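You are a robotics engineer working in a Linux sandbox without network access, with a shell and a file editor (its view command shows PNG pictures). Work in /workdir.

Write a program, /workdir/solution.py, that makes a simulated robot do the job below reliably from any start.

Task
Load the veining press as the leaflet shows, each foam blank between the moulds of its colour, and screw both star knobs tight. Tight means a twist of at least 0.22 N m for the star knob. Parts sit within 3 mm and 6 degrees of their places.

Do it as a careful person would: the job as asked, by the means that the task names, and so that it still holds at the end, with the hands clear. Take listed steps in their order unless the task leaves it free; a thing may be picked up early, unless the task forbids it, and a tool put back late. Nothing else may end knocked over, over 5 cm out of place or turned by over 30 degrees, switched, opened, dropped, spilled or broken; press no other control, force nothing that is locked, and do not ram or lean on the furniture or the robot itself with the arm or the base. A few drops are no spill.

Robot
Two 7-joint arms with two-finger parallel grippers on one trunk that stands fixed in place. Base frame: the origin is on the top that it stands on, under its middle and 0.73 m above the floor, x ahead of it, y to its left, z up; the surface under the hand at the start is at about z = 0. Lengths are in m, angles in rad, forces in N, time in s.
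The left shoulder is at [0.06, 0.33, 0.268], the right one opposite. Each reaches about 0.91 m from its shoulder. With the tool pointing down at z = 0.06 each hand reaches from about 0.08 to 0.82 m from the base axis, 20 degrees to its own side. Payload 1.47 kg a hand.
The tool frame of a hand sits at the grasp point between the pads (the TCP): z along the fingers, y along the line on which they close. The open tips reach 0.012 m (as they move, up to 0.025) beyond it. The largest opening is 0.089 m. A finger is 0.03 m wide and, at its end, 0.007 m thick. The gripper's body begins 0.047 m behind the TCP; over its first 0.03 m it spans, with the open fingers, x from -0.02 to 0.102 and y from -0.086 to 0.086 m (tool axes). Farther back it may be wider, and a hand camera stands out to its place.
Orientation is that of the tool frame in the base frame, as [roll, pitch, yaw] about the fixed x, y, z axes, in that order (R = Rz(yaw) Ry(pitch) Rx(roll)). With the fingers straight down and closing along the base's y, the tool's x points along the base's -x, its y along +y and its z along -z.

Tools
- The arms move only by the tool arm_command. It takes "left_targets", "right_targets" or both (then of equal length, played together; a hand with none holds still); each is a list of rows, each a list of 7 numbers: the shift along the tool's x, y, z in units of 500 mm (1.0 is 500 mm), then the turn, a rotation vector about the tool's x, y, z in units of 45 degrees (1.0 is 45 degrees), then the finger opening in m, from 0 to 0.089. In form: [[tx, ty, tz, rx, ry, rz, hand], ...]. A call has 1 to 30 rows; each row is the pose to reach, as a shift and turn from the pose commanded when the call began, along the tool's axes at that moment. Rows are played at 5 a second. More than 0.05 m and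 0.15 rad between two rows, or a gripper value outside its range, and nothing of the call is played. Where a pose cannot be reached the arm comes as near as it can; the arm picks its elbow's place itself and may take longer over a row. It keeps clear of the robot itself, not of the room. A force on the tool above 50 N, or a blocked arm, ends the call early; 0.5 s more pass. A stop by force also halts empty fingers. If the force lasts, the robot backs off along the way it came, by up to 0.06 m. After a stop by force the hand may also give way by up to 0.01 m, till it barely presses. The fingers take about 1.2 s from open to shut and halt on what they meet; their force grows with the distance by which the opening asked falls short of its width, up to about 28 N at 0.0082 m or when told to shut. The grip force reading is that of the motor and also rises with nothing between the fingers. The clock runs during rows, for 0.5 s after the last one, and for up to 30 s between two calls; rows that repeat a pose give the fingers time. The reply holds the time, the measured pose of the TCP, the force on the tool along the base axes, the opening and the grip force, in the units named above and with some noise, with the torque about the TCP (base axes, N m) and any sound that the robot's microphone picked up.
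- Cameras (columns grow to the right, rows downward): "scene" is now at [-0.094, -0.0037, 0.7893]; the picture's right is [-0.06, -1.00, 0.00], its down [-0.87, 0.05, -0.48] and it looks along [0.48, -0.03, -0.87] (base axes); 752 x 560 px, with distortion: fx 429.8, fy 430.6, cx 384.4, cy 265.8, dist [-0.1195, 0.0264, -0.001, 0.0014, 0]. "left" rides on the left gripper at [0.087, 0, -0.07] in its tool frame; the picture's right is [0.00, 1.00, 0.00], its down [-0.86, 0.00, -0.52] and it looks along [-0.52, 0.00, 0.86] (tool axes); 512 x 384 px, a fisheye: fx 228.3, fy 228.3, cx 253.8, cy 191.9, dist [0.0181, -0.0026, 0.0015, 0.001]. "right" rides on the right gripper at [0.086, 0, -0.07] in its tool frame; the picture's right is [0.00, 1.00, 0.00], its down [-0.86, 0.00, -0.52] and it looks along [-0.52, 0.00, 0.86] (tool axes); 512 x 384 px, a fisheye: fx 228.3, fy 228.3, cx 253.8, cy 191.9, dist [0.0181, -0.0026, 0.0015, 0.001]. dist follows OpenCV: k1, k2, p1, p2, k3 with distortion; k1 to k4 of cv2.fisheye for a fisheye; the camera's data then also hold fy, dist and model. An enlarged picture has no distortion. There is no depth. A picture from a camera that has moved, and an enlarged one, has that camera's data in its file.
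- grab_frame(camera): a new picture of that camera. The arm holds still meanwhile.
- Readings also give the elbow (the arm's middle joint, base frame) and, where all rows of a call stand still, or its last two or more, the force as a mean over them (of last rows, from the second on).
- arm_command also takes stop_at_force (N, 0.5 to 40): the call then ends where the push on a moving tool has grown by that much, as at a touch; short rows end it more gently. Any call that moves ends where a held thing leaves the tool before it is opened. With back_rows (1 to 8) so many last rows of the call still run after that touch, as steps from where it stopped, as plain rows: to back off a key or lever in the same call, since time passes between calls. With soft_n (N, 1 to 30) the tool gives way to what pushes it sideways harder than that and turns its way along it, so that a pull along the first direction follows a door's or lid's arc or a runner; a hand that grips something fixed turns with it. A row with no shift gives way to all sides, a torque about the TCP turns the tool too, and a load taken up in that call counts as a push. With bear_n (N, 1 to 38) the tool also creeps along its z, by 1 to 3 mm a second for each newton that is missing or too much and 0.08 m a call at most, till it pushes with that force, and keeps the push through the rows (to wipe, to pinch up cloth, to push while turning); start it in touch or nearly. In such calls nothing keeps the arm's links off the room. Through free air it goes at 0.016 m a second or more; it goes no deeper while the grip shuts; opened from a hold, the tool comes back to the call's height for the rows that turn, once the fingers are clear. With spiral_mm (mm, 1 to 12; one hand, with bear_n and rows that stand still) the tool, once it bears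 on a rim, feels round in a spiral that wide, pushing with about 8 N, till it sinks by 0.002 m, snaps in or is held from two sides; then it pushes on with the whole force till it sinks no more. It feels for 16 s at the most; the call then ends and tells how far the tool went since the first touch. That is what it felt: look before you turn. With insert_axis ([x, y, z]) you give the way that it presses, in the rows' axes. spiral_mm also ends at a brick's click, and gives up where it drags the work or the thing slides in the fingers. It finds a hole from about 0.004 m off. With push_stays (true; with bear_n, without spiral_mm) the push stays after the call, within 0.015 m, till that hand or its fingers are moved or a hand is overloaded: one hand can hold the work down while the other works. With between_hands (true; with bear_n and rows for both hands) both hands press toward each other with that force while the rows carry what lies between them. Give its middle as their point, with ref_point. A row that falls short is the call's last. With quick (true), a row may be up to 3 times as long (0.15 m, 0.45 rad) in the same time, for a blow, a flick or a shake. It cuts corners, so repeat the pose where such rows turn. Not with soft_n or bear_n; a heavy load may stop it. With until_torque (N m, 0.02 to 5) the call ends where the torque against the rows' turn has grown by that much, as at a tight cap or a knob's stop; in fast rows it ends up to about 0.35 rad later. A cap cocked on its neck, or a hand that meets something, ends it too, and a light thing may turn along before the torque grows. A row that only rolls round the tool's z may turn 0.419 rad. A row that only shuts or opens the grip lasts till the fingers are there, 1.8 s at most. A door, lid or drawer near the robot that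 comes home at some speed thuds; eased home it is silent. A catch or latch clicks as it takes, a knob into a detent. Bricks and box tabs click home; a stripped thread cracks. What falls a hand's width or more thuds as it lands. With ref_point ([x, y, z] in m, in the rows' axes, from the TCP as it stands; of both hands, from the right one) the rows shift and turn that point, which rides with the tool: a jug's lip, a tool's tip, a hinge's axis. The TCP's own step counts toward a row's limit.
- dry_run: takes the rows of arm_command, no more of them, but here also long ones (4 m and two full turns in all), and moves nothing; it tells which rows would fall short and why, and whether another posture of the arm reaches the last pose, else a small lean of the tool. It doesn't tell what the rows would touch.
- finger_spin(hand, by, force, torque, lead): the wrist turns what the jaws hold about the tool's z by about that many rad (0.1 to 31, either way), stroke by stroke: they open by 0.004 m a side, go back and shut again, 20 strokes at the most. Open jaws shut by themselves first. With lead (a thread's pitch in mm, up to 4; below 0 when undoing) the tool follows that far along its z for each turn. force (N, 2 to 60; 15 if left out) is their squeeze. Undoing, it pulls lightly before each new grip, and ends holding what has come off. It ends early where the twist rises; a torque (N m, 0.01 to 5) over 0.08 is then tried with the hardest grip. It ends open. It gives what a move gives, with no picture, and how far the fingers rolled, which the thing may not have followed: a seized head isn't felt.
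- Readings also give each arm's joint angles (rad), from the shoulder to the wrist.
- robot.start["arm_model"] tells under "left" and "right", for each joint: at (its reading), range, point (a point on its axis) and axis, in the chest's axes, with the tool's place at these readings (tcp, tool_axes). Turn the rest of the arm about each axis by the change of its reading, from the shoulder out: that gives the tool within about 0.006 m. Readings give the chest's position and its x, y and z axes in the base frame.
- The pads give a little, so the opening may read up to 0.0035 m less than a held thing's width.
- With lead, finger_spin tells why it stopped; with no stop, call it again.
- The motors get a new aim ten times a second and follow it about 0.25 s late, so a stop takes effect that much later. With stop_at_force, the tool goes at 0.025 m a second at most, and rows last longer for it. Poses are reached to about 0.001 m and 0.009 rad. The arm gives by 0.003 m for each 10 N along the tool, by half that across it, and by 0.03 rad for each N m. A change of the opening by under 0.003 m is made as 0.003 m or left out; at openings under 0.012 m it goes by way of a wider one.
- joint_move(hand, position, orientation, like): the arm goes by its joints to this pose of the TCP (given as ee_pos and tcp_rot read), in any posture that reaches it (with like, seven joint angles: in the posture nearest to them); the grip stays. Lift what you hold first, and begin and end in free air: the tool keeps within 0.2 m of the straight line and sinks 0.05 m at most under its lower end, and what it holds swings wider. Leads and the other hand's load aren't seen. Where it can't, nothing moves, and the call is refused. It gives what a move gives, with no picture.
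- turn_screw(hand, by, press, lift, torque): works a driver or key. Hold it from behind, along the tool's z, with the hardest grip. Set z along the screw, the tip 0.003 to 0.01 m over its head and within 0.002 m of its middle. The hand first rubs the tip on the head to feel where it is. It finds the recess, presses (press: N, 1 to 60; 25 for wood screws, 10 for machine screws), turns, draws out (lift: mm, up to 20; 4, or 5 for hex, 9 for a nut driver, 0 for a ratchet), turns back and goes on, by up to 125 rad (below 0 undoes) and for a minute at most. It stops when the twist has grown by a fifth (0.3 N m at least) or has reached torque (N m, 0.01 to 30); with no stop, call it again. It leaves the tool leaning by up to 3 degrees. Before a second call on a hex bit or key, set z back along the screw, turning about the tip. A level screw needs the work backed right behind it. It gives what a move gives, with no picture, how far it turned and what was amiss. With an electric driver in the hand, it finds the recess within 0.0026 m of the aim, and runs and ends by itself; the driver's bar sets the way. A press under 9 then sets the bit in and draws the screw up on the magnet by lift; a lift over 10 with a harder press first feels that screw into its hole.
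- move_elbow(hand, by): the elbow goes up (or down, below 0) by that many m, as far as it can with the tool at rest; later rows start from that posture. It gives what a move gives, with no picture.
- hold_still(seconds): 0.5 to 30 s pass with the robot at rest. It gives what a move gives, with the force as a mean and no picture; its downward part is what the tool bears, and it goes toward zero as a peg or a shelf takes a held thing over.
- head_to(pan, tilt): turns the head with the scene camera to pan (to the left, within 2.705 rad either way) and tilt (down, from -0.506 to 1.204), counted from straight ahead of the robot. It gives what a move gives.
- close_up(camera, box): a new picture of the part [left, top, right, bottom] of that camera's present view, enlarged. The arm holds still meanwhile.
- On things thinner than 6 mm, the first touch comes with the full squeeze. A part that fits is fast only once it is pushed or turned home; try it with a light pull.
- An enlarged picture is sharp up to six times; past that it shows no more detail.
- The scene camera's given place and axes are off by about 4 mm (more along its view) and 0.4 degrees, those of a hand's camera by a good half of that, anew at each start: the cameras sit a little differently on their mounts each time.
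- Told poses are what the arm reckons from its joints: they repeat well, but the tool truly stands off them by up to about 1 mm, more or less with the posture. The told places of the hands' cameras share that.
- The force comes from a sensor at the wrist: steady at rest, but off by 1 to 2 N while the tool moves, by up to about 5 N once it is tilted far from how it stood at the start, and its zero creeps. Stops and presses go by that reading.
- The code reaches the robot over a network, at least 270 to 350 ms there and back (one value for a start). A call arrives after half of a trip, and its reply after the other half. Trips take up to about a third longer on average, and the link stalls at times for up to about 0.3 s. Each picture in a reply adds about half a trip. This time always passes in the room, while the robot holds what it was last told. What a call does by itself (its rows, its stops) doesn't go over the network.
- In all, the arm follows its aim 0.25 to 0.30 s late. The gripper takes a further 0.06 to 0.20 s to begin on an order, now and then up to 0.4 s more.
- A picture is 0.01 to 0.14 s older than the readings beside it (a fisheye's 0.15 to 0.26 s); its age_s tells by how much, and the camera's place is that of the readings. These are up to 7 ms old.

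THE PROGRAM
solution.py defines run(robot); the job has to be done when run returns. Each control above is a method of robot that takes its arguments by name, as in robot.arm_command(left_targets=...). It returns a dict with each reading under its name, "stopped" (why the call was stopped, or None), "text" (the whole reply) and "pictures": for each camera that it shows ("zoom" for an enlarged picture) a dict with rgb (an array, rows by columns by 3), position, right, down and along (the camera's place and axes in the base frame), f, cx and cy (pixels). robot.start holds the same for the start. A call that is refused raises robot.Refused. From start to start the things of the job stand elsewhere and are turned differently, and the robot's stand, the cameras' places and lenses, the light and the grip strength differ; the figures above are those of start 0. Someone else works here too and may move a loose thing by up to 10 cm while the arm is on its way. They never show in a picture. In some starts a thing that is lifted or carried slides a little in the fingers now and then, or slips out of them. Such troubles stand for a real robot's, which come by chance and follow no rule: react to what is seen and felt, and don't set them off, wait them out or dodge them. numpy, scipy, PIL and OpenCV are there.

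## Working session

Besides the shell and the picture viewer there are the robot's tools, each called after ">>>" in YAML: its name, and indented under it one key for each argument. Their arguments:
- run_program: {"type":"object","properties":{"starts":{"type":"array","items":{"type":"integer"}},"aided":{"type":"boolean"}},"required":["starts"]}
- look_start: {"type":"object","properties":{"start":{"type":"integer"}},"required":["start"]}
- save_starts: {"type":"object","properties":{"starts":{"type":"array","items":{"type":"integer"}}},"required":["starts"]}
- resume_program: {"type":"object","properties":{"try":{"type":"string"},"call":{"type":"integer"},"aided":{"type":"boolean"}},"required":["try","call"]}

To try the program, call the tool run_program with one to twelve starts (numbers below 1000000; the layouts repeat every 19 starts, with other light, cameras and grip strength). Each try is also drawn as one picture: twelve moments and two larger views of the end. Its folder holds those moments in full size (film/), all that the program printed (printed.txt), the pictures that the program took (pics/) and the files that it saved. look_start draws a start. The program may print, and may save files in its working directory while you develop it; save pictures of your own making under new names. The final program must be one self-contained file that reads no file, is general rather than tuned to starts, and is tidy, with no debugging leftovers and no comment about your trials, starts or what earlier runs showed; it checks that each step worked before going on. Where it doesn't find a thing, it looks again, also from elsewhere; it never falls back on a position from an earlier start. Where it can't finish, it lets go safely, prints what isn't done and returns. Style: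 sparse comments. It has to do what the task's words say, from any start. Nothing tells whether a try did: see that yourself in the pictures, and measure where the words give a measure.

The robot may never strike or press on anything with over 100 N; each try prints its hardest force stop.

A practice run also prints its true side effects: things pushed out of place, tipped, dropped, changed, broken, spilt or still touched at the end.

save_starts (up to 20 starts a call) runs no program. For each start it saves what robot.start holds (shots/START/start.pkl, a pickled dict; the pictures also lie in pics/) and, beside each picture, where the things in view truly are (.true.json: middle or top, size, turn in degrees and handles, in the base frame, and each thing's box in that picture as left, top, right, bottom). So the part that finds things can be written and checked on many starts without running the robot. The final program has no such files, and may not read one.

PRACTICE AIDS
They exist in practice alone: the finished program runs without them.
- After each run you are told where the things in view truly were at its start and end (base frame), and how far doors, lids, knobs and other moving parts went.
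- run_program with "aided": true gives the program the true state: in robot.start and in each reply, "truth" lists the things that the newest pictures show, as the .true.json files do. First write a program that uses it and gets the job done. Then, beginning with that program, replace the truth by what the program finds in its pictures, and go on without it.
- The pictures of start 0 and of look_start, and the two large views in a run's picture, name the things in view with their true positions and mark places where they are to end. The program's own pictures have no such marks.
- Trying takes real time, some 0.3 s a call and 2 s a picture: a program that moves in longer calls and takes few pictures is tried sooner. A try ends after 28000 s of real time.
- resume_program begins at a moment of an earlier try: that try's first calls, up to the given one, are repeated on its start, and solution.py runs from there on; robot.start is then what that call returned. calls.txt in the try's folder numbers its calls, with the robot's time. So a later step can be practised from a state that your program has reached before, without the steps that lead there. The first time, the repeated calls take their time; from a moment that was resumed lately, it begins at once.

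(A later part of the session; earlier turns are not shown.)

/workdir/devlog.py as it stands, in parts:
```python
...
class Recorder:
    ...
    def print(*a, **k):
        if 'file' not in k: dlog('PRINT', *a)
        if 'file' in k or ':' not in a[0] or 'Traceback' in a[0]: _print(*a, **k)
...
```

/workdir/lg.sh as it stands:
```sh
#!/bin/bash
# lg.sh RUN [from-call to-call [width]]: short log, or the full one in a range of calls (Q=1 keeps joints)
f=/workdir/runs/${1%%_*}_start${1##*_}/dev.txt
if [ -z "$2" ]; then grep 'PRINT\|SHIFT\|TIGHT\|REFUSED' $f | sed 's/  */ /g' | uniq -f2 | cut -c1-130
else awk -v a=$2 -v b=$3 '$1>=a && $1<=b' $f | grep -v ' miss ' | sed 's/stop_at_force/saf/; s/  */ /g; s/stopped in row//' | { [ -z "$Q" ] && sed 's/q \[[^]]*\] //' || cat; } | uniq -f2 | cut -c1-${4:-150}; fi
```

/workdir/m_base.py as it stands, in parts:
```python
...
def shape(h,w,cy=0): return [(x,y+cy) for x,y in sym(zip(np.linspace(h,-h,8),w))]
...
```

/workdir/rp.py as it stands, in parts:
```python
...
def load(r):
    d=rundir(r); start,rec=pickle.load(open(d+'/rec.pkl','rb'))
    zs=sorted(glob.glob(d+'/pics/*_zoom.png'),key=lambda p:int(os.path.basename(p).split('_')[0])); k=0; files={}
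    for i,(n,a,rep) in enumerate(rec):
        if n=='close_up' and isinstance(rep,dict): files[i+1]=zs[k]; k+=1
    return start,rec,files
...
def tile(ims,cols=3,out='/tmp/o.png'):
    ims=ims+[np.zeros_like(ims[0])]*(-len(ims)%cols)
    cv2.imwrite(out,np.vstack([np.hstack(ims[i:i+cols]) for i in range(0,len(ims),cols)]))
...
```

```bash
cd /workdir && grep 'thing.*\(blank\|bar\)' runs/019_start46/dev.txt | cut -c1-120; ./lg.sh 019_46 99 143 140 | grep -v 'base\|MARK' | head -48; python rp.py 019_46 102 103 108 110 117 122
```

```text
  30   81.4 thing bar [382.48 209.82  10.08] r[  75.44 -139.34  111.78]
  30   81.4 thing leaf blank [234.4  288.01  16.  ] r[-0.    0.    0.05]
  30   81.4 thing petal blank [335.88 285.6   16.  ] r[  0.     0.   -47.57]
 100 190.0 veins 0.001
 100 190.0 SEAT leaf blank [0.76 0.26 1.41] r[-0.27 19.62 -3.59]
 100 190.0 SHIFT petal blank False
 101 195.3 . joint r [ 370.5 -315. 299.8] F [0.2, 0.4, 0.0] Mz 0.01 w 0.0352 0.0 
 102 198.2 . joint l [322.5 278. 149.6] F [0.3, 0.1, -0.1] Mz -0.01 w 0.0651 0.0 
 103 198.2 gather missing []
 104 198.2 scrutinize petal blank 0.69 [345.63 285.6 23.93] r[-396.93 -559.52 197.64]
 104 198.2 gather (['petal blank'],) missing ['petal blank']
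 104 198.2 inspect petal blank False [335.88 285.6 16. ] r[ 0. 0. -47.57]
 104 198.2 PRINT placing the petal blank: the petal blank is not where it was
 105 202.5 . joint l [315.3 273.9 179.6] F [0.4, 0.0, -0.2] Mz -0.01 w 0.0651 0.0 
 106 202.5 gather (['petal blank'],) missing ['petal blank']
 106 202.5 scrutinize petal blank 0.65 [344.4 284.27 16.24] r[-197.26 -790.01 262.45]
 106 202.5 scrutinize petal blank 0.9 [300.68 89.28 20.74] r[ 474.45 799.31 -1958.86]
 106 202.5 scrutinize petal blank 0.65 [343.83 284.58 15.34] r[-218.36 -721.16 181.61]
 106 202.5 scrutinize petal blank 0.98 [338.61 369.15 28.95] r[-21.47 -18.65 3.32]
 107 213.2 . joint l [345.1 369.9 132.4] F [0.3, -0.1, 0.1] Mz 0.0 w 0.0651 0.1 
 108 214.6 . arm_c l 1 [345.1 369.6 132.3] F [0.3, 0.0, 0.0] Mz -0.01 w 0.0423 0.1 
 109 214.6 gather missing []
 110 214.6 inspect petal blank True [339.57 370.41 28.12] r[ -0.37 -34.87 0.42]
 111 216.8 . arm_c l 1 [347.3 370.2 121.7] F [0.5, 0.1, 0.3] Mz 0.0 w 0.0423 0.1 
 112 221.6 . arm_c l 11 {'saf': 3} [346.8 369.9 49.6] F [0.4, 0.1, 0.4] Mz -0.01 w 0.0423 0.1  11 (left hand): the force on the tool changed
 113 223.0 . arm_c l 1 [347.4 370.2 50.6] F [0.6, -0.2, 2.9] Mz 0.0 w 0.0288 0.7 
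 114 224.4 . arm_c l 1 [346.6 370.1 49.5] F [0.6, 0.5, 1.0] Mz -0.01 w 0.0421 0.5 
 114 224.4 PRINT placing the petal blank: the fingers missed the petal blank
 115 226.4 . arm_c l 6 [346.2 370.3 135.8] F [0.1, 0.1, -0.1] Mz 0.0 w 0.0416 0.1 
 116 227.6 . joint l [346.4 370.2 135.7] F [0.2, 0.1, -0.2] Mz 0.0 w 0.0416 0.0 
 117 227.6 gather missing []
 118 227.6 inspect petal blank True [340.16 371.82 28.26] r[ -0.9 -36.23 -7.02]
 119 229.9 . arm_c l 1 [346.9 371.8 122. ] F [0.4, -0.2, 0.1] Mz -0.01 w 0.0416 0.0 
 120 234.9 . arm_c l 11 {'saf': 3} [346.6 371.9 49.6] F [0.3, -0.1, 0.9] Mz -0.01 w 0.0416 0.5  11 (left hand): the force on the tool change
 121 236.6 . arm_c l 1 [347. 371.9 50.4] F [-0.5, -0.2, 4.0] Mz -0.02 w 0.0292 0.8 
 122 238.0 . arm_c l 1 [346.2 371.5 49.3] F [0.1, 0.2, 0.3] Mz -0.01 w 0.0423 0.0 
 122 238.0 PRINT placing the petal blank: the fingers missed the petal blank
 123 240.0 . arm_c l 6 [346.5 371.7 136.2] F [0.1, 0.1, -0.3] Mz -0.01 w 0.0423 0.1 
 124 244.2 . joint l [346.9 371.5 136. ] F [0.1, -0.1, 0.2] Mz 0.01 w 0.0423 0.1 
 125 244.2 gather missing []
 126 244.2 scrutinize petal blank 0.0 False
 126 244.2 gather (['petal blank'],) missing ['petal blank']
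 126 244.2 inspect petal blank False [338.78 374.64 24.31] r[ 0. -0. -12.9]
 126 244.2 PRINT placing the petal blank: the petal blank is not where it was
 127 248.9 . joint l [360. 362.7 179.9] F [-0.2, -0.1, 0.2] Mz -0.01 w 0.0423 0.1 
 128 248.9 gather (['petal blank'],) missing ['petal blank']
 128 248.9 scrutinize petal blank 0.99 [337.56 375.64 28.92] r[ 7.97 27.13 -6.54]
 128 248.9 scrutinize petal blank 0.99 [337.58 375.62 28.81] r[ 6.43 23.44 -5.47]
 128 248.9 scrutinize petal blank 0.99 [337.57 375.63 28.88] r[ 7.3 26.15 -6.3 ]
 128 248.9 scrutinize petal blank 0.0 False
 128 248.9 scrutinize petal blank 0.99 [337.58 375.62 28.8 ] r[ 5.9 22.96 -5.4 ]
```

View /tmp/o.png

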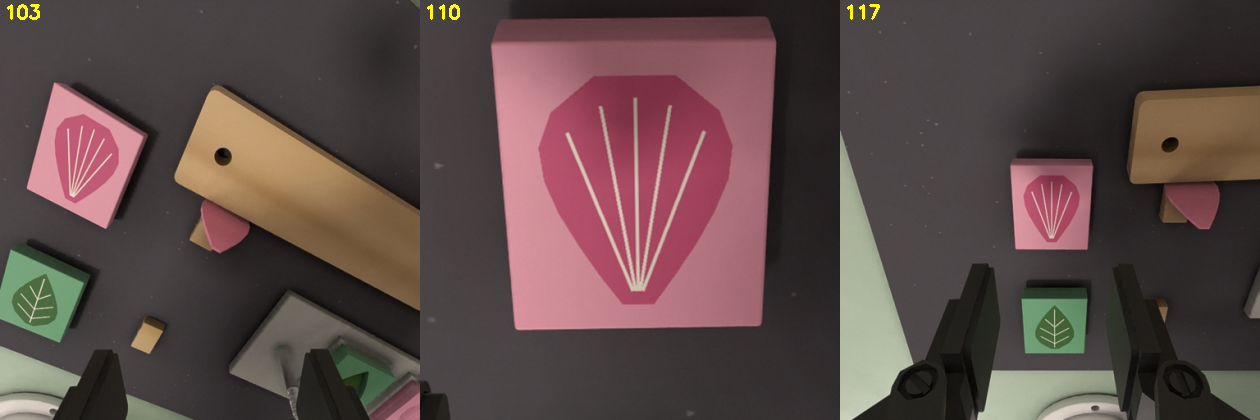

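```bash
cd /workdir && ./lg.sh 019_40 174 224 130 | grep 'scrut\|inspect\|picked\|hold\|PRINT\|SEAT' | head -24; python - <<'E'
from rp import *
ims=[]
for r,c in (('019_40',177),('019_40',181),('019_50',150),('019_44',348),('019_52',257),('019_52',259)):
    _,_,files=load(r); c=min(k for k in files if k>=c); im=cv2.imread(files[c]); im=cv2.resize(im,(400,400*im.shape[0]//im.shape[1]),interpolation=cv2.INTER_AREA); im=cv2.copyMakeBorder(im,0,400-im.shape[0],0,0,0)
    cv2.putText(im,f'{r} {c}',(4,18),0,0.6,(0,255,255),2); ims.append(im)
tile(ims)
E
```

```text
 174 323.7 PRINT placing the upper petal mould: the upper petal mould slipped out
 176 326.0 scrutinize upper petal mould 0.7 [433.88 45.88 26.91] r[ 1876.8 -2464.82 171.11]
 176 326.0 scrutinize upper petal mould 0.76 [434.14 46.25 29.61] r[ 1821.78 -2396.49 202.03]
 176 326.0 scrutinize upper petal mould 0.68 [432.42 37.21 18.6 ] r[ -268.97 -279.9 -1823.83]
 180 344.9 scrutinize upper petal mould 0.85 [430.39 46.62 32.05] r[ 1810.43 -2398.2 239.41]
 184 361.4 inspect upper petal mould True [433.79 47.09 30.74] r[ 1828.89 -2403.65 238.31]
 189 374.3 picked upper petal mould left cost 9.5 lean 0.6 open 0.062 hold [ 2.95 -0.1 20.26] r[ 1196.66 -1.08 -2898.63]
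 191 378.3 hold 0.96 [ -1.2 -0.67 -21.27] r[2902.54 0.05 1197.14]
 201 399.7 scrutinize upper petal mould 0.0 False
 201 399.7 inspect upper petal mould False [338.5 293.57 35. ] r[ 3.13 -1567.2 -1.99]
 201 399.7 PRINT placing the upper petal mould: the upper petal mould is not where it was
 205 414.9 scrutinize upper petal mould 0.93 [339.49 293.36 36.02] r[ 0.72 -1579.48 -2.49]
 205 414.9 scrutinize upper petal mould 0.93 [339.49 293.36 36.05] r[ 0.68 -1579.44 -2.72]
 205 414.9 scrutinize upper petal mould 0.93 [339.49 293.36 36.04] r[ 0.94 -1579.43 -2.56]
 209 432.6 scrutinize upper petal mould 0.91 [271.14 -83.92 34.12] r[-18.85 33.58 -6.53]
 212 453.0 scrutinize upper petal mould 0.74 [287.37 -86.7 24.71] r[-10.56 -16.74 2.31]
 212 453.0 inspect upper petal mould True [283.47 -86.86 16.99] r[-0. 0. 2.63]
 216 470.8 scrutinize upper petal mould 0.0 False
 216 470.8 inspect upper petal mould True [283.87 -85.89 16.99] r[-0. -0. 0.05]
 220 492.2 picked upper petal mould right cost 0.24 lean 0.0 open 0.072 hold [ 0.45 -0.11 31.71] r[-2223.9 -2215.36 -8.42]
 222 493.4 PRINT placing the upper petal mould: the upper petal mould does not show in the fingers
```

View /tmp/o.png

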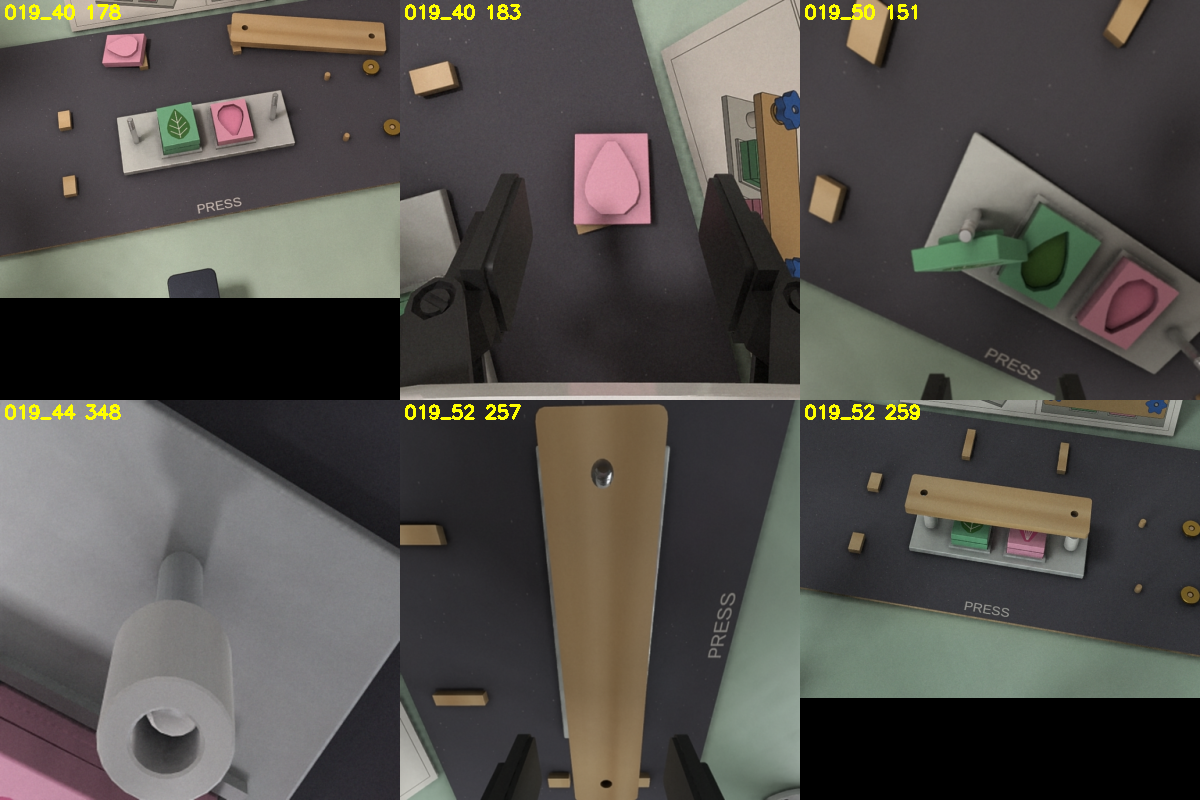

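```bash
cd /workdir && ./lg.sh 019_44 322 349 135 | grep -v 'base\|MARK\|gather' | head -24;  python - <<'E'
from rp import *
s,rec,f=load('019_44')
for c in range(330,340):
    n,a,rep=rec[c-1]
    if n=='arm_command': print(c,[l for l in rep['text'].split('\n') if 'sound' in l.lower() or 'heard' in l.lower()], rep['right_tcp_rot'],rep['left_tcp_rot'], [k for k in rep if not k.startswith(('left','right'))][:9] if c==335 else '')
E
./lg.sh 019_44 215 320 120 | grep 'inspect\|picked\|PRINT' | head -20
```

```text
 322 644.0 . arm_c l 7 [471.4 567.2 138.5] F [0.7, -0.8, 0.5] Mz -0.1 w 0.0236 0.2 
 322 644.0 SHIFT sleeve True
 323 645.7 . joint l [471.2 566.6 239.2] F [0.5, -0.9, 0.5] Mz -0.09 w 0.0236 0.0 
 324 648.0 . joint l [470.1 544.5 136.6] F [0.0, -0.7, 0.4] Mz 0.0 w 0.0236 0.0 
 325 649.4 . arm_c l 1 [470. 544.6 136.6] F [0.2, -1.1, 0.2] Mz -0.01 w 0.0315 0.2 
 327 649.4 inspect sleeve True [469.59 544.85 -0. ] r[ -0. 0. 1616.19]
 328 652.3 . arm_c l 1 [469.3 544.5 121.7] F [0.3, -0.5, 0.6] Mz 0.0 w 0.0315 0.2 
 329 657.2 . arm_c l 8 {'saf': 5} [469.3 544.4 39.2] F [0.1, -0.6, 0.6] Mz 0.0 w 0.0315 0.0 
 330 659.0 . arm_c l 1 [469.4 544.5 39.4] F [0.2, -0.4, 0.7] Mz 0.0 w 0.0167 28.5 
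 331 661.5 . arm_c l 8 [469.5 544.9 151.7] F [0.4, -0.7, 0.2] Mz 0.0 w 0.0167 27.3 
 331 661.5 picked sleeve left cost 0.03 lean 0.0 open 0.032 hold [-0.46 -0.14 39.4 ] r[ -2.21 3138.59 -2.5 ]
 332 666.0 . joint l [333.8 5.8 151.4] F [0.6, -0.4, 0.4] Mz -0.01 w 0.0167 27.8 
 333 666.0 hold 0.95 [ 3.69 1.2 -40.29] r[ 1.47 -4.2 -1.45]
 336 669.0 . arm_c l 1 [336.6 5.5 151.3] F [0.0, -0.4, 0.6] Mz -0.01 w 0.0167 28.4 
 337 672.7 . arm_c l 11 {'saf': 4} [336. 5.8 118.9] F [0.5, -0.5, 0.0] Mz -0.01 w 0.0167 27.7 
 338 674.7 . arm_c l 8 {'saf': 5} [336.1 5.6 101.2] F [0.1, -0.3, 1.2] Mz 0.0 w 0.0167 28.1  2 (left hand): the force on the tool chang
 339 676.3 . arm_c l 1 [336.1 5.5 101.1] F [0.1, -0.4, 0.4] Mz 0.0 w 0.0239 0.0 
 340 677.8 . arm_c l 3 [336. 5.9 137.6] F [0.3, -0.8, 0.2] Mz -0.01 w 0.0239 0.0 
 342 677.8 SEAT sleeve None
 343 683.7 . joint l [332.3 -17.4 169.8] F [-0.1, -1.0, 0.1] Mz -0.01 w 0.0239 0.0 
 345 683.7 SEAT sleeve None
 346 689.7 . joint l [321.5 21.7 169.7] F [0.0, -0.5, 0.4] Mz 0.0 w 0.0239 0.1 
 348 689.7 SEAT sleeve None
 348 689.7 PRINT placing the sleeve: the sleeve does not sit right
330 [] [-3.138, 0.002, -0.298] [-3.14, -0.003, -1.524] 
331 [] [-3.138, 0.002, -0.298] [3.138, -0.004, -1.525] 
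336 [] [-3.138, 0.002, -0.298] [-3.14, -0.002, 0.009] 
337 [] [-3.138, 0.002, -0.298] [-3.14, -0.002, 0.009] 
338 [] [-3.138, 0.002, -0.298] [-3.14, -0.002, 0.009] 
339 [] [-3.138, 0.002, -0.298] [-3.14, -0.002, 0.009] 
 215 395.4 PRINT placing the sleeve: the sleeve slipped out
 223 411.9 inspect sleeve True [228.29 207.2 6. ] r[ -0. 0. 119.98]
 227 423.4 picked sleeve right cost 0.65 lean 0.0 open 0.032 hold [-0.3 -0.4 40. ] r[3035.23 -809.04 0.17]
 242 450.0 inspect sleeve True [496.61 51.45 15. ] r[-2169.98 -108.83 -2169.98]
 246 462.5 PRINT placing the sleeve: the fingers missed the sleeve
 250 467.3 inspect sleeve True [527.72 62.7 15. ] r[ 81.68 -1569.25 81.68]
 254 479.4 PRINT placing the sleeve: the fingers missed the sleeve
 258 483.8 inspect sleeve True [528.07 64.21 15. ] r[ 86.5 -1569.06 86.5 ]
 266 505.6 inspect sleeve False [494.35 97.74 15. ] r[ 86.5 -1569.06 86.5 ]
 270 515.5 inspect sleeve True [511.32 69.57 4.31] r[ 72.13 -1320.38 92.77]
 278 541.1 inspect sleeve True [508.99 87.52 15. ] r[ 164.85 -1564.5 164.85]
 282 547.6 inspect sleeve True [509.35 87.36 15.01] r[ 164.74 -1564.51 164.74]
 286 559.6 picked sleeve left cost 0.41 lean 0.0 open 0.032 hold [-15.89 -0.52 25.09] r[ 5.36 1570.8 -2.86]
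 296 580.9 inspect sleeve True [383.13 511.8 9. ] r[-1540.87 -953.98 -1540.87]
 300 594.3 picked sleeve left cost 10.41 lean 0.52 open 0.032 hold [-24.86 -0.01 38.27] r[ -1.62 2099.79 6.17]
 301 594.3 PRINT placing the sleeve: joint_move was refused: it found no way there; nothing moved
 312 614.3 inspect sleeve True [456.77 538.27 9. ] r[-1928.29 -514.31 -1928.29]
 316 627.6 picked sleeve left cost 10.39 lean 0.52 open 0.032 hold [-26.11 -0.65 38.34] r[ -1.28 2090.79 3.44]
```

```bash
cd /workdir && ls && wc -l src/*.py && cat src/a_shapes.py
```

```text
build.sh
c1.npy
dev.py
dev.txt
devlog.py
ed.py
exp.py
fuzz.py
hs.py
kin.py
lg.sh
m1.png
m2.png
m3.png
m_base.py
m_parts.py
meas.py
mfit.py
mkresume.py
mont.py
pics
resume.py
rp.py
runs
shots
solution.py
src
src_v0
src_v1
start0
stats.py
t.py
t1.py
t2.py
t3.py
t4.py
t5.py
t6.py
t7.py
tv.py
x1.py
x2.py
xcore.py
xik.py
  314 src/a_shapes.py
  364 src/b_vision.py
  283 src/c_arm.py
  380 src/d_rig.py
  702 src/e_task.py
 2043 total
"""Loads the veining press as its leaflet shows and screws both star knobs tight.

Parts are found and measured by fitting their edges to enlarged pictures. Lengths
are in m, except in the drawings of the parts, which are in mm.
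"""
import functools
import itertools
import math
from collections import namedtuple
from contextlib import suppress

import cv2
import numpy as np
from numpy.lib.stride_tricks import sliding_window_view
from scipy.optimize import least_squares
from scipy.spatial import ConvexHull
from scipy.spatial.transform import Rotation

MM = 0.001
UP = np.array([0.0, 0.0, 1.0])


# ---------------------------------------------------------------- geometry

def turn(axis, angle):
    angle = np.asarray(angle, float)
    R = np.zeros(angle.shape + (3, 3))
    i, j = (axis + 1) % 3, (axis + 2) % 3
    R[..., axis, axis] = 1
    R[..., i, i] = R[..., j, j] = np.cos(angle)
    R[..., j, i] = np.sin(angle)
    R[..., i, j] = -np.sin(angle)
    return R


def pose(p=(0, 0, 0), R=None):
    T = np.eye(4)
    T[:3, 3] = p
    if R is not None:
        T[:3, :3] = R
    return T


def inverse(T):
    return pose(-T[:3, :3].T @ T[:3, 3], T[:3, :3].T)


def carry(T, points):
    return np.asarray(points) @ T[:3, :3].T + T[:3, 3]


def shifted(T, by):
    return pose(T[:3, 3] + by, T[:3, :3])


def spin(vector):
    return Rotation.from_rotvec(vector).as_matrix()


def spin_of(R):
    return Rotation.from_matrix(R).as_rotvec()


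def wrap(angle, period=2 * math.pi):
    return (angle + period / 2) % period - period / 2


def yaw_of(T):
    return math.atan2(T[1, 0], T[0, 0])


def norm(v):
    return np.linalg.norm(v, axis=-1)


def first(items):
    return items[0]


def rectangle(a, b, x=0.0, y=0.0):
    return np.array([(a, b), (-a, b), (-a, -b), (a, -b)], float) + (x, y)


def circle(r, x=0.0, y=0.0, n=36):
    a = np.arange(n) * 2 * math.pi / n
    return np.stack([x + r * np.cos(a), y + r * np.sin(a)], 1)


def rounded(a, b, r):
    arc = circle(r, n=16)[:5]
    corners = rectangle(a - r, b - r)
    return np.concatenate([c + arc @ turn(2, k * math.pi / 2)[:2, :2].T for k, c in enumerate(corners)])


def outline(half_length, half_widths):
    side = np.stack([np.linspace(half_length, -half_length, len(half_widths)), half_widths], 1)
    return np.concatenate([side, side[::-1] * (1, -1)])


def lift(polygon, z):
    return np.column_stack([polygon, np.full(len(polygon), float(z))])


class Solid:
    """A convex body, given by its corners."""

    def __init__(self, corners, planes=None):
        self.corners = np.asarray(corners, float)
        if planes is None:
            planes = np.unique(ConvexHull(self.corners).equations.round(7), axis=0)
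        self.planes, self.low, self.high = planes, self.corners.min(0), self.corners.max(0)
        self.top = self.high[2]

    def at(self, T):
        return Solid(carry(T, self.corners), self.planes @ inverse(T))

    def hides(self, eye, points):
        near = self.planes[:, :3] @ eye + self.planes[:, 3] + 0.3 * MM
        far = points @ self.planes[:, :3].T + self.planes[:, 3] + 0.3 * MM
        t = near / np.where(near == far, 1e-12, near - far)
        enter = np.where((near > 0) & (far <= 0), t, 0).max(1)
        leave = np.where((near <= 0) & (far > 0), t, 1).min(1)
        return (enter < leave) & ~((near > 0) & (far > 0)).any(1)


class Mouth(Solid):
    """An opening in a top: it hides what lies under that top and is not seen through it."""

    def hides(self, eye, points):
        return (points[:, 2] < self.low[2]) & ~super().hides(eye, points)


# ---------------------------------------------------------------- the parts

# log(red / green), log(blue / green)
COLOURS = {
    'board': (0.07, 0.03), 'white': (0.03, -0.07), 'wood': (0.24, -0.37), 'brass': (0.25, -0.8),
    'blue': (-0.48, 0.47), 'leaf mould': (-0.38, -0.29), 'petal mould': (0.44, 0.12),
    'leaf print': (-0.37, -0.68), 'petal print': (0.85, 0.3),
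    'leaf blank': (-0.37, -0.78), 'petal blank': (0.52, 0.16),
}
PRINTS = {'leaf': outline(23, [0.2, 5.2, 9.5, 12.8, 15.05, 15.05, 11.5, 3.05]),
          'petal': outline(23, [7, 14.6, 17.1, 16.55, 14.25, 11, 7.25, 3.05])}
BLANKS = {'leaf': outline(22.4, [0.3, 5, 9.15, 12.3, 14.48, 14.48, 11.08, 2.84]),
          'petal': outline(22.4, [6.86, 14.2, 16.5, 16, 13.7, 10.6, 6.9, 2.8])}
CAVITIES = {'leaf': outline(23.9, [0.8, 5.9, 10.4, 13.8, 16, 15.9, 12.2, 3.4]),
            'petal': outline(23.9, [7.3, 15.3, 18, 17.5, 15.2, 11.9, 7.9, 3.5])}
POCKETS = {'leaf': 37, 'petal': -37}
STUDS = (95, -95)


class Shape:
    """A part's edges, solids and colours, with the origin under its middle."""

    def __init__(self, name, count=1, period=2 * math.pi, grain=0.7, step=2.5, flip=False):
        self.name, self.count, self.period, self.flip = name, count, period, flip
        self.grain, self.step = grain * MM, step
        self.rows, self.solids, self.paints = [], [], []
        self.rests = [np.eye(3)] + [turn(1, math.pi)] * flip

    def edge(self, a, b, face, other, crease):
        """An edge between two faces; crease is its weight where both are in view."""
        n = max(1, round(norm(b - a) / self.step))
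        for k in range(n):
            self.rows.append([*(a + (b - a) * (k + 0.5) / n) * MM, *(b - a) / norm(b - a), *face, *other, crease])

    def rim(self, polygon, z, up, side, crease):
        points = lift(polygon, z)
        for a, b in zip(points, np.roll(points, -1, 0)):
            if norm(b - a) > 0.65:
                out = np.cross(b - a, UP) / norm(b - a)
                self.edge(a, b, up * UP, side * out if side else up * UP, crease)
        return self

    def solid(self, polygon, low, high):
        self.solids.append(Solid(np.concatenate([lift(polygon, low), lift(polygon, high)]) * MM))
        return self

    def sides(self, polygon, low, high):
        along = np.roll(polygon, -1, 0) - polygon
        out = lift(along[:, ::-1] * (1, -1) / norm(along)[:, None], 0)
        for k, p in enumerate(polygon):
            self.edge(np.append(p, low), np.append(p, high), out[k - 1], out[k], 0)
        return self

    def prism(self, polygon, low, high, crease=0.4):
        self.rim(polygon, high, 1, 1, crease).rim(polygon, low, -1, 1, crease)
        return self.sides(polygon, low, high).solid(polygon, low, high)

    def hole(self, polygon, z, up=1):
        return self.rim(polygon, z, up, -1, 1)

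    def paint(self, colour, polygon, z):
        self.paints.append((colour, lift(polygon, z) * MM))
        return self

    def rest(self, *turns):
        """Adds other ways in which the part can lie, those nearest to upright first."""
        self.rests += turns
        return self

    def done(self):
        rows = np.array(self.rows)
        self.points, self.tangents, self.faces, self.others = np.split(rows[:, :12], 4, 1)
        self.creases = rows[:, 12]
        self.corners = np.concatenate([s.corners for s in self.solids])
        self.size = np.append(np.ptp(self.corners[:, :2], axis=0), self.corners[:, 2].max())
        self.middle = UP * self.size[2] / 2
        self.radius = norm(self.corners - self.middle).max()
        return self


def draw_parts():
    block = rectangle(29, 24)
    margin = np.concatenate([rectangle(25, 20), rectangle(15, 21), rectangle(26.5, 13)])
    base = Shape('base', grain=1.5, step=3).prism(rectangle(42.45, 117.5), 0.65, 11.1, 0.3)
    base.paint('white', np.concatenate([rectangle(x, y) for x in (20, 35) for y in (72, 90, 110)]), 12)
    parts, side, over = [base], turn(1, math.pi / 2), turn(1, math.pi)
    sides = [side @ turn(2, k * math.pi / 2) for k in range(4)]
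    for kind, y in POCKETS.items():
        inside = np.concatenate([PRINTS[kind] * s for s in (0.35, 0.55, 0.75)])
        base.rim(PRINTS[kind] + (0, y), 12, 1, 0, 1.5).paint(kind + ' print', inside + (0, y), 12)
        base.rim(rectangle(29.68, 24.68, y=y), 16.85, 1, -1, 0.3).rim(rectangle(32.75, 27.75, y=y), 16.85, 1, 1, 0)
        for s in (1, -1):
            base.solid(rectangle(1.5, 27.7, s * 31.2, y), 12, 17).solid(rectangle(32.7, 1.5, 0, y + s * 26.2), 12, 17)
        lower = Shape(f'lower {kind} mould').prism(block, 0.65, 18).hole(CAVITIES[kind], 18)
        lower.paint(kind + ' mould', margin, 18).paint(kind + ' mould', inside, 18)
        upper = Shape(f'upper {kind} mould').prism(block, 6.3, 18.3, 0).solid(PRINTS[kind], 0, 7)
        upper.rim(PRINTS[kind], 0, -1, 1, 0.4)
        upper.rim(PRINTS[kind], 19, 1, 0, 1.5).paint(kind + ' mould', margin, 19).paint(kind + ' print', inside, 19)
        blank = Shape(f'{kind} blank', flip=True).prism(BLANKS[kind], 0, 2, 0.2).paint(kind + ' blank', inside, 2)
        parts += [lower.rest(*sides, over), upper.rest(*sides, over), blank]
    for y in STUDS:
        base.sides(circle(4, y=y), 14, 77).solid(circle(4, y=y, n=12), 12, 79).rim(circle(3, y=y, n=16), 79.1, 1, 0, 1)

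    sleeve = Shape('sleeve', 2, 0, 0.6, flip=True).prism(circle(9), 0, 32).paint('white', circle(7), 32)
    sleeve.hole(circle(4.55), 32).hole(circle(4.55), 0, -1).rest(side)
    washer = Shape('washer', 2, 0, 0.6, 1.2, flip=True).solid(circle(12), 0, 5).paint('brass', circle(8.5), 5)
    washer.rim(circle(11.57), 5, 1, 0, 1).rim(circle(11.57), 0, -1, 0, 1)
    washer.hole(circle(4.3), 5).hole(circle(4.3), 0, -1)
    bar = Shape('bar', 1, math.pi, 1.4, 4, flip=True).prism(rounded(26, 115, 4), 0, 12, 0.2)
    bar.paint('wood', np.concatenate([rectangle(15, y) for y in range(10, 111, 20)]), 12)
    for y in STUDS:
        bar.hole(circle(4.8, y=y, n=24), 12).hole(circle(4.8, y=y, n=24), 0, -1)
    star = circle(1, n=72) * (17.25 - 2.75 * np.cos(np.arange(72) * math.pi / 6))[:, None]
    knob = Shape('knob', 2, math.pi / 3).rim(star, 20, 1, 1, 0.4).rim(star, 8, -1, 1, 0.4).sides(star, 8, 20)
    knob.hole(circle(4.3), 20).hole(circle(4.3), 0, -1).prism(circle(9), 0, 8).solid(circle(14.5, n=12), 8, 20)
    for k in range(3):
        knob.solid(star[np.add.outer([6 + 12 * k, 42 + 12 * k], range(-3, 4)).ravel() % 72], 8, 20)
    knob.paint('blue', circle(10), 20).rest(side, over)
    board = Shape('board', 1, math.pi, 4, 15).prism(rectangle(160, 400), 0, 6, 0)
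    board.paint('board', np.concatenate([rectangle(x, y) for x in (40, 140) for y in range(140, 400, 30)]), 6)
    return {s.name: s.done() for s in parts + [sleeve, washer, bar, knob, board]}


def draw_holders():
    """The stands, rests and pegs that are fixed on the board, and the leaflet behind it."""
    holders = Shape('holders')
    for x, y in ((-85, 70), (15, -70)):
        holders.prism(rectangle(17, 8.5, x, 190), 6, 16).prism(circle(8, x, -255, 8), 6, 14)
        holders.prism(rectangle(30, 6, 105, y), 6, 16)
    for x in (-85, 15):
        holders.prism(circle(3.5, x, -255, 8), 14, 19).prism(circle(4, x, -190, 8), 6, 18)
    section = ((0.165, 0), (0.315, 0.27), (0.38, 0.27), (0.38, 0))
    holders.solids.append(Solid([(x, y, z) for y in (-0.3, 0.3) for x, z in section]))
    return holders.done()


SHAPES, HOLDERS, STANDS = draw_parts(), draw_holders(), 6


class Thing:
    def __init__(self, shape, T):
        self.shape, self.T = shape, T

    @property
    def middle(self):
        return carry(self.T, self.shape.middle)

    @property
    def points(self):
        return carry(self.T, self.shape.points)

    def solids(self):
        return [s.at(self.T) for s in self.shape.solids]

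    def shadows(self):
        """The solids with all the room under them: what a hand coming from above has to miss."""
        return [Solid(np.concatenate([s.corners, s.corners - 0.2 * UP])) for s in self.solids()]


def assembly(parts):
    """The shape of the base together with the parts that lie on it, by the long edges that show from above."""
    whole, layers = Shape('base', grain=1.5), [Thing(SHAPES['base'], np.eye(4)), *parts]
    for k, part in enumerate(layers):
        shape, R = part.shape, part.T[:3, :3].T
        rows = np.column_stack([part.points, shape.tangents @ R, shape.faces @ R, shape.others @ R, shape.creases])
        shows = clearances(part.points, [s for t in layers[k + 1:] for s in t.shadows()], 0.01) > 0.001
        whole.rows += list(rows[shows & (shape.radius > 0.03)])
        whole.solids += part.solids()
    return whole.done()


def clearances(points, solids, most):
    """Each point's distance from the nearest solid, up to most."""
    low, high, gaps = points.min(0) - most, points.max(0) + most, np.full(len(points), most)
    for solid in solids:
        if (solid.high > low).all() and (solid.low < high).all():
            gaps = np.minimum(gaps, (solid.planes[:, :3] @ points.T + solid.planes[:, 3:]).max(0))
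    return gaps


def clearance(points, solids, most=0.02):
    return clearances(points, solids, most).min()
```

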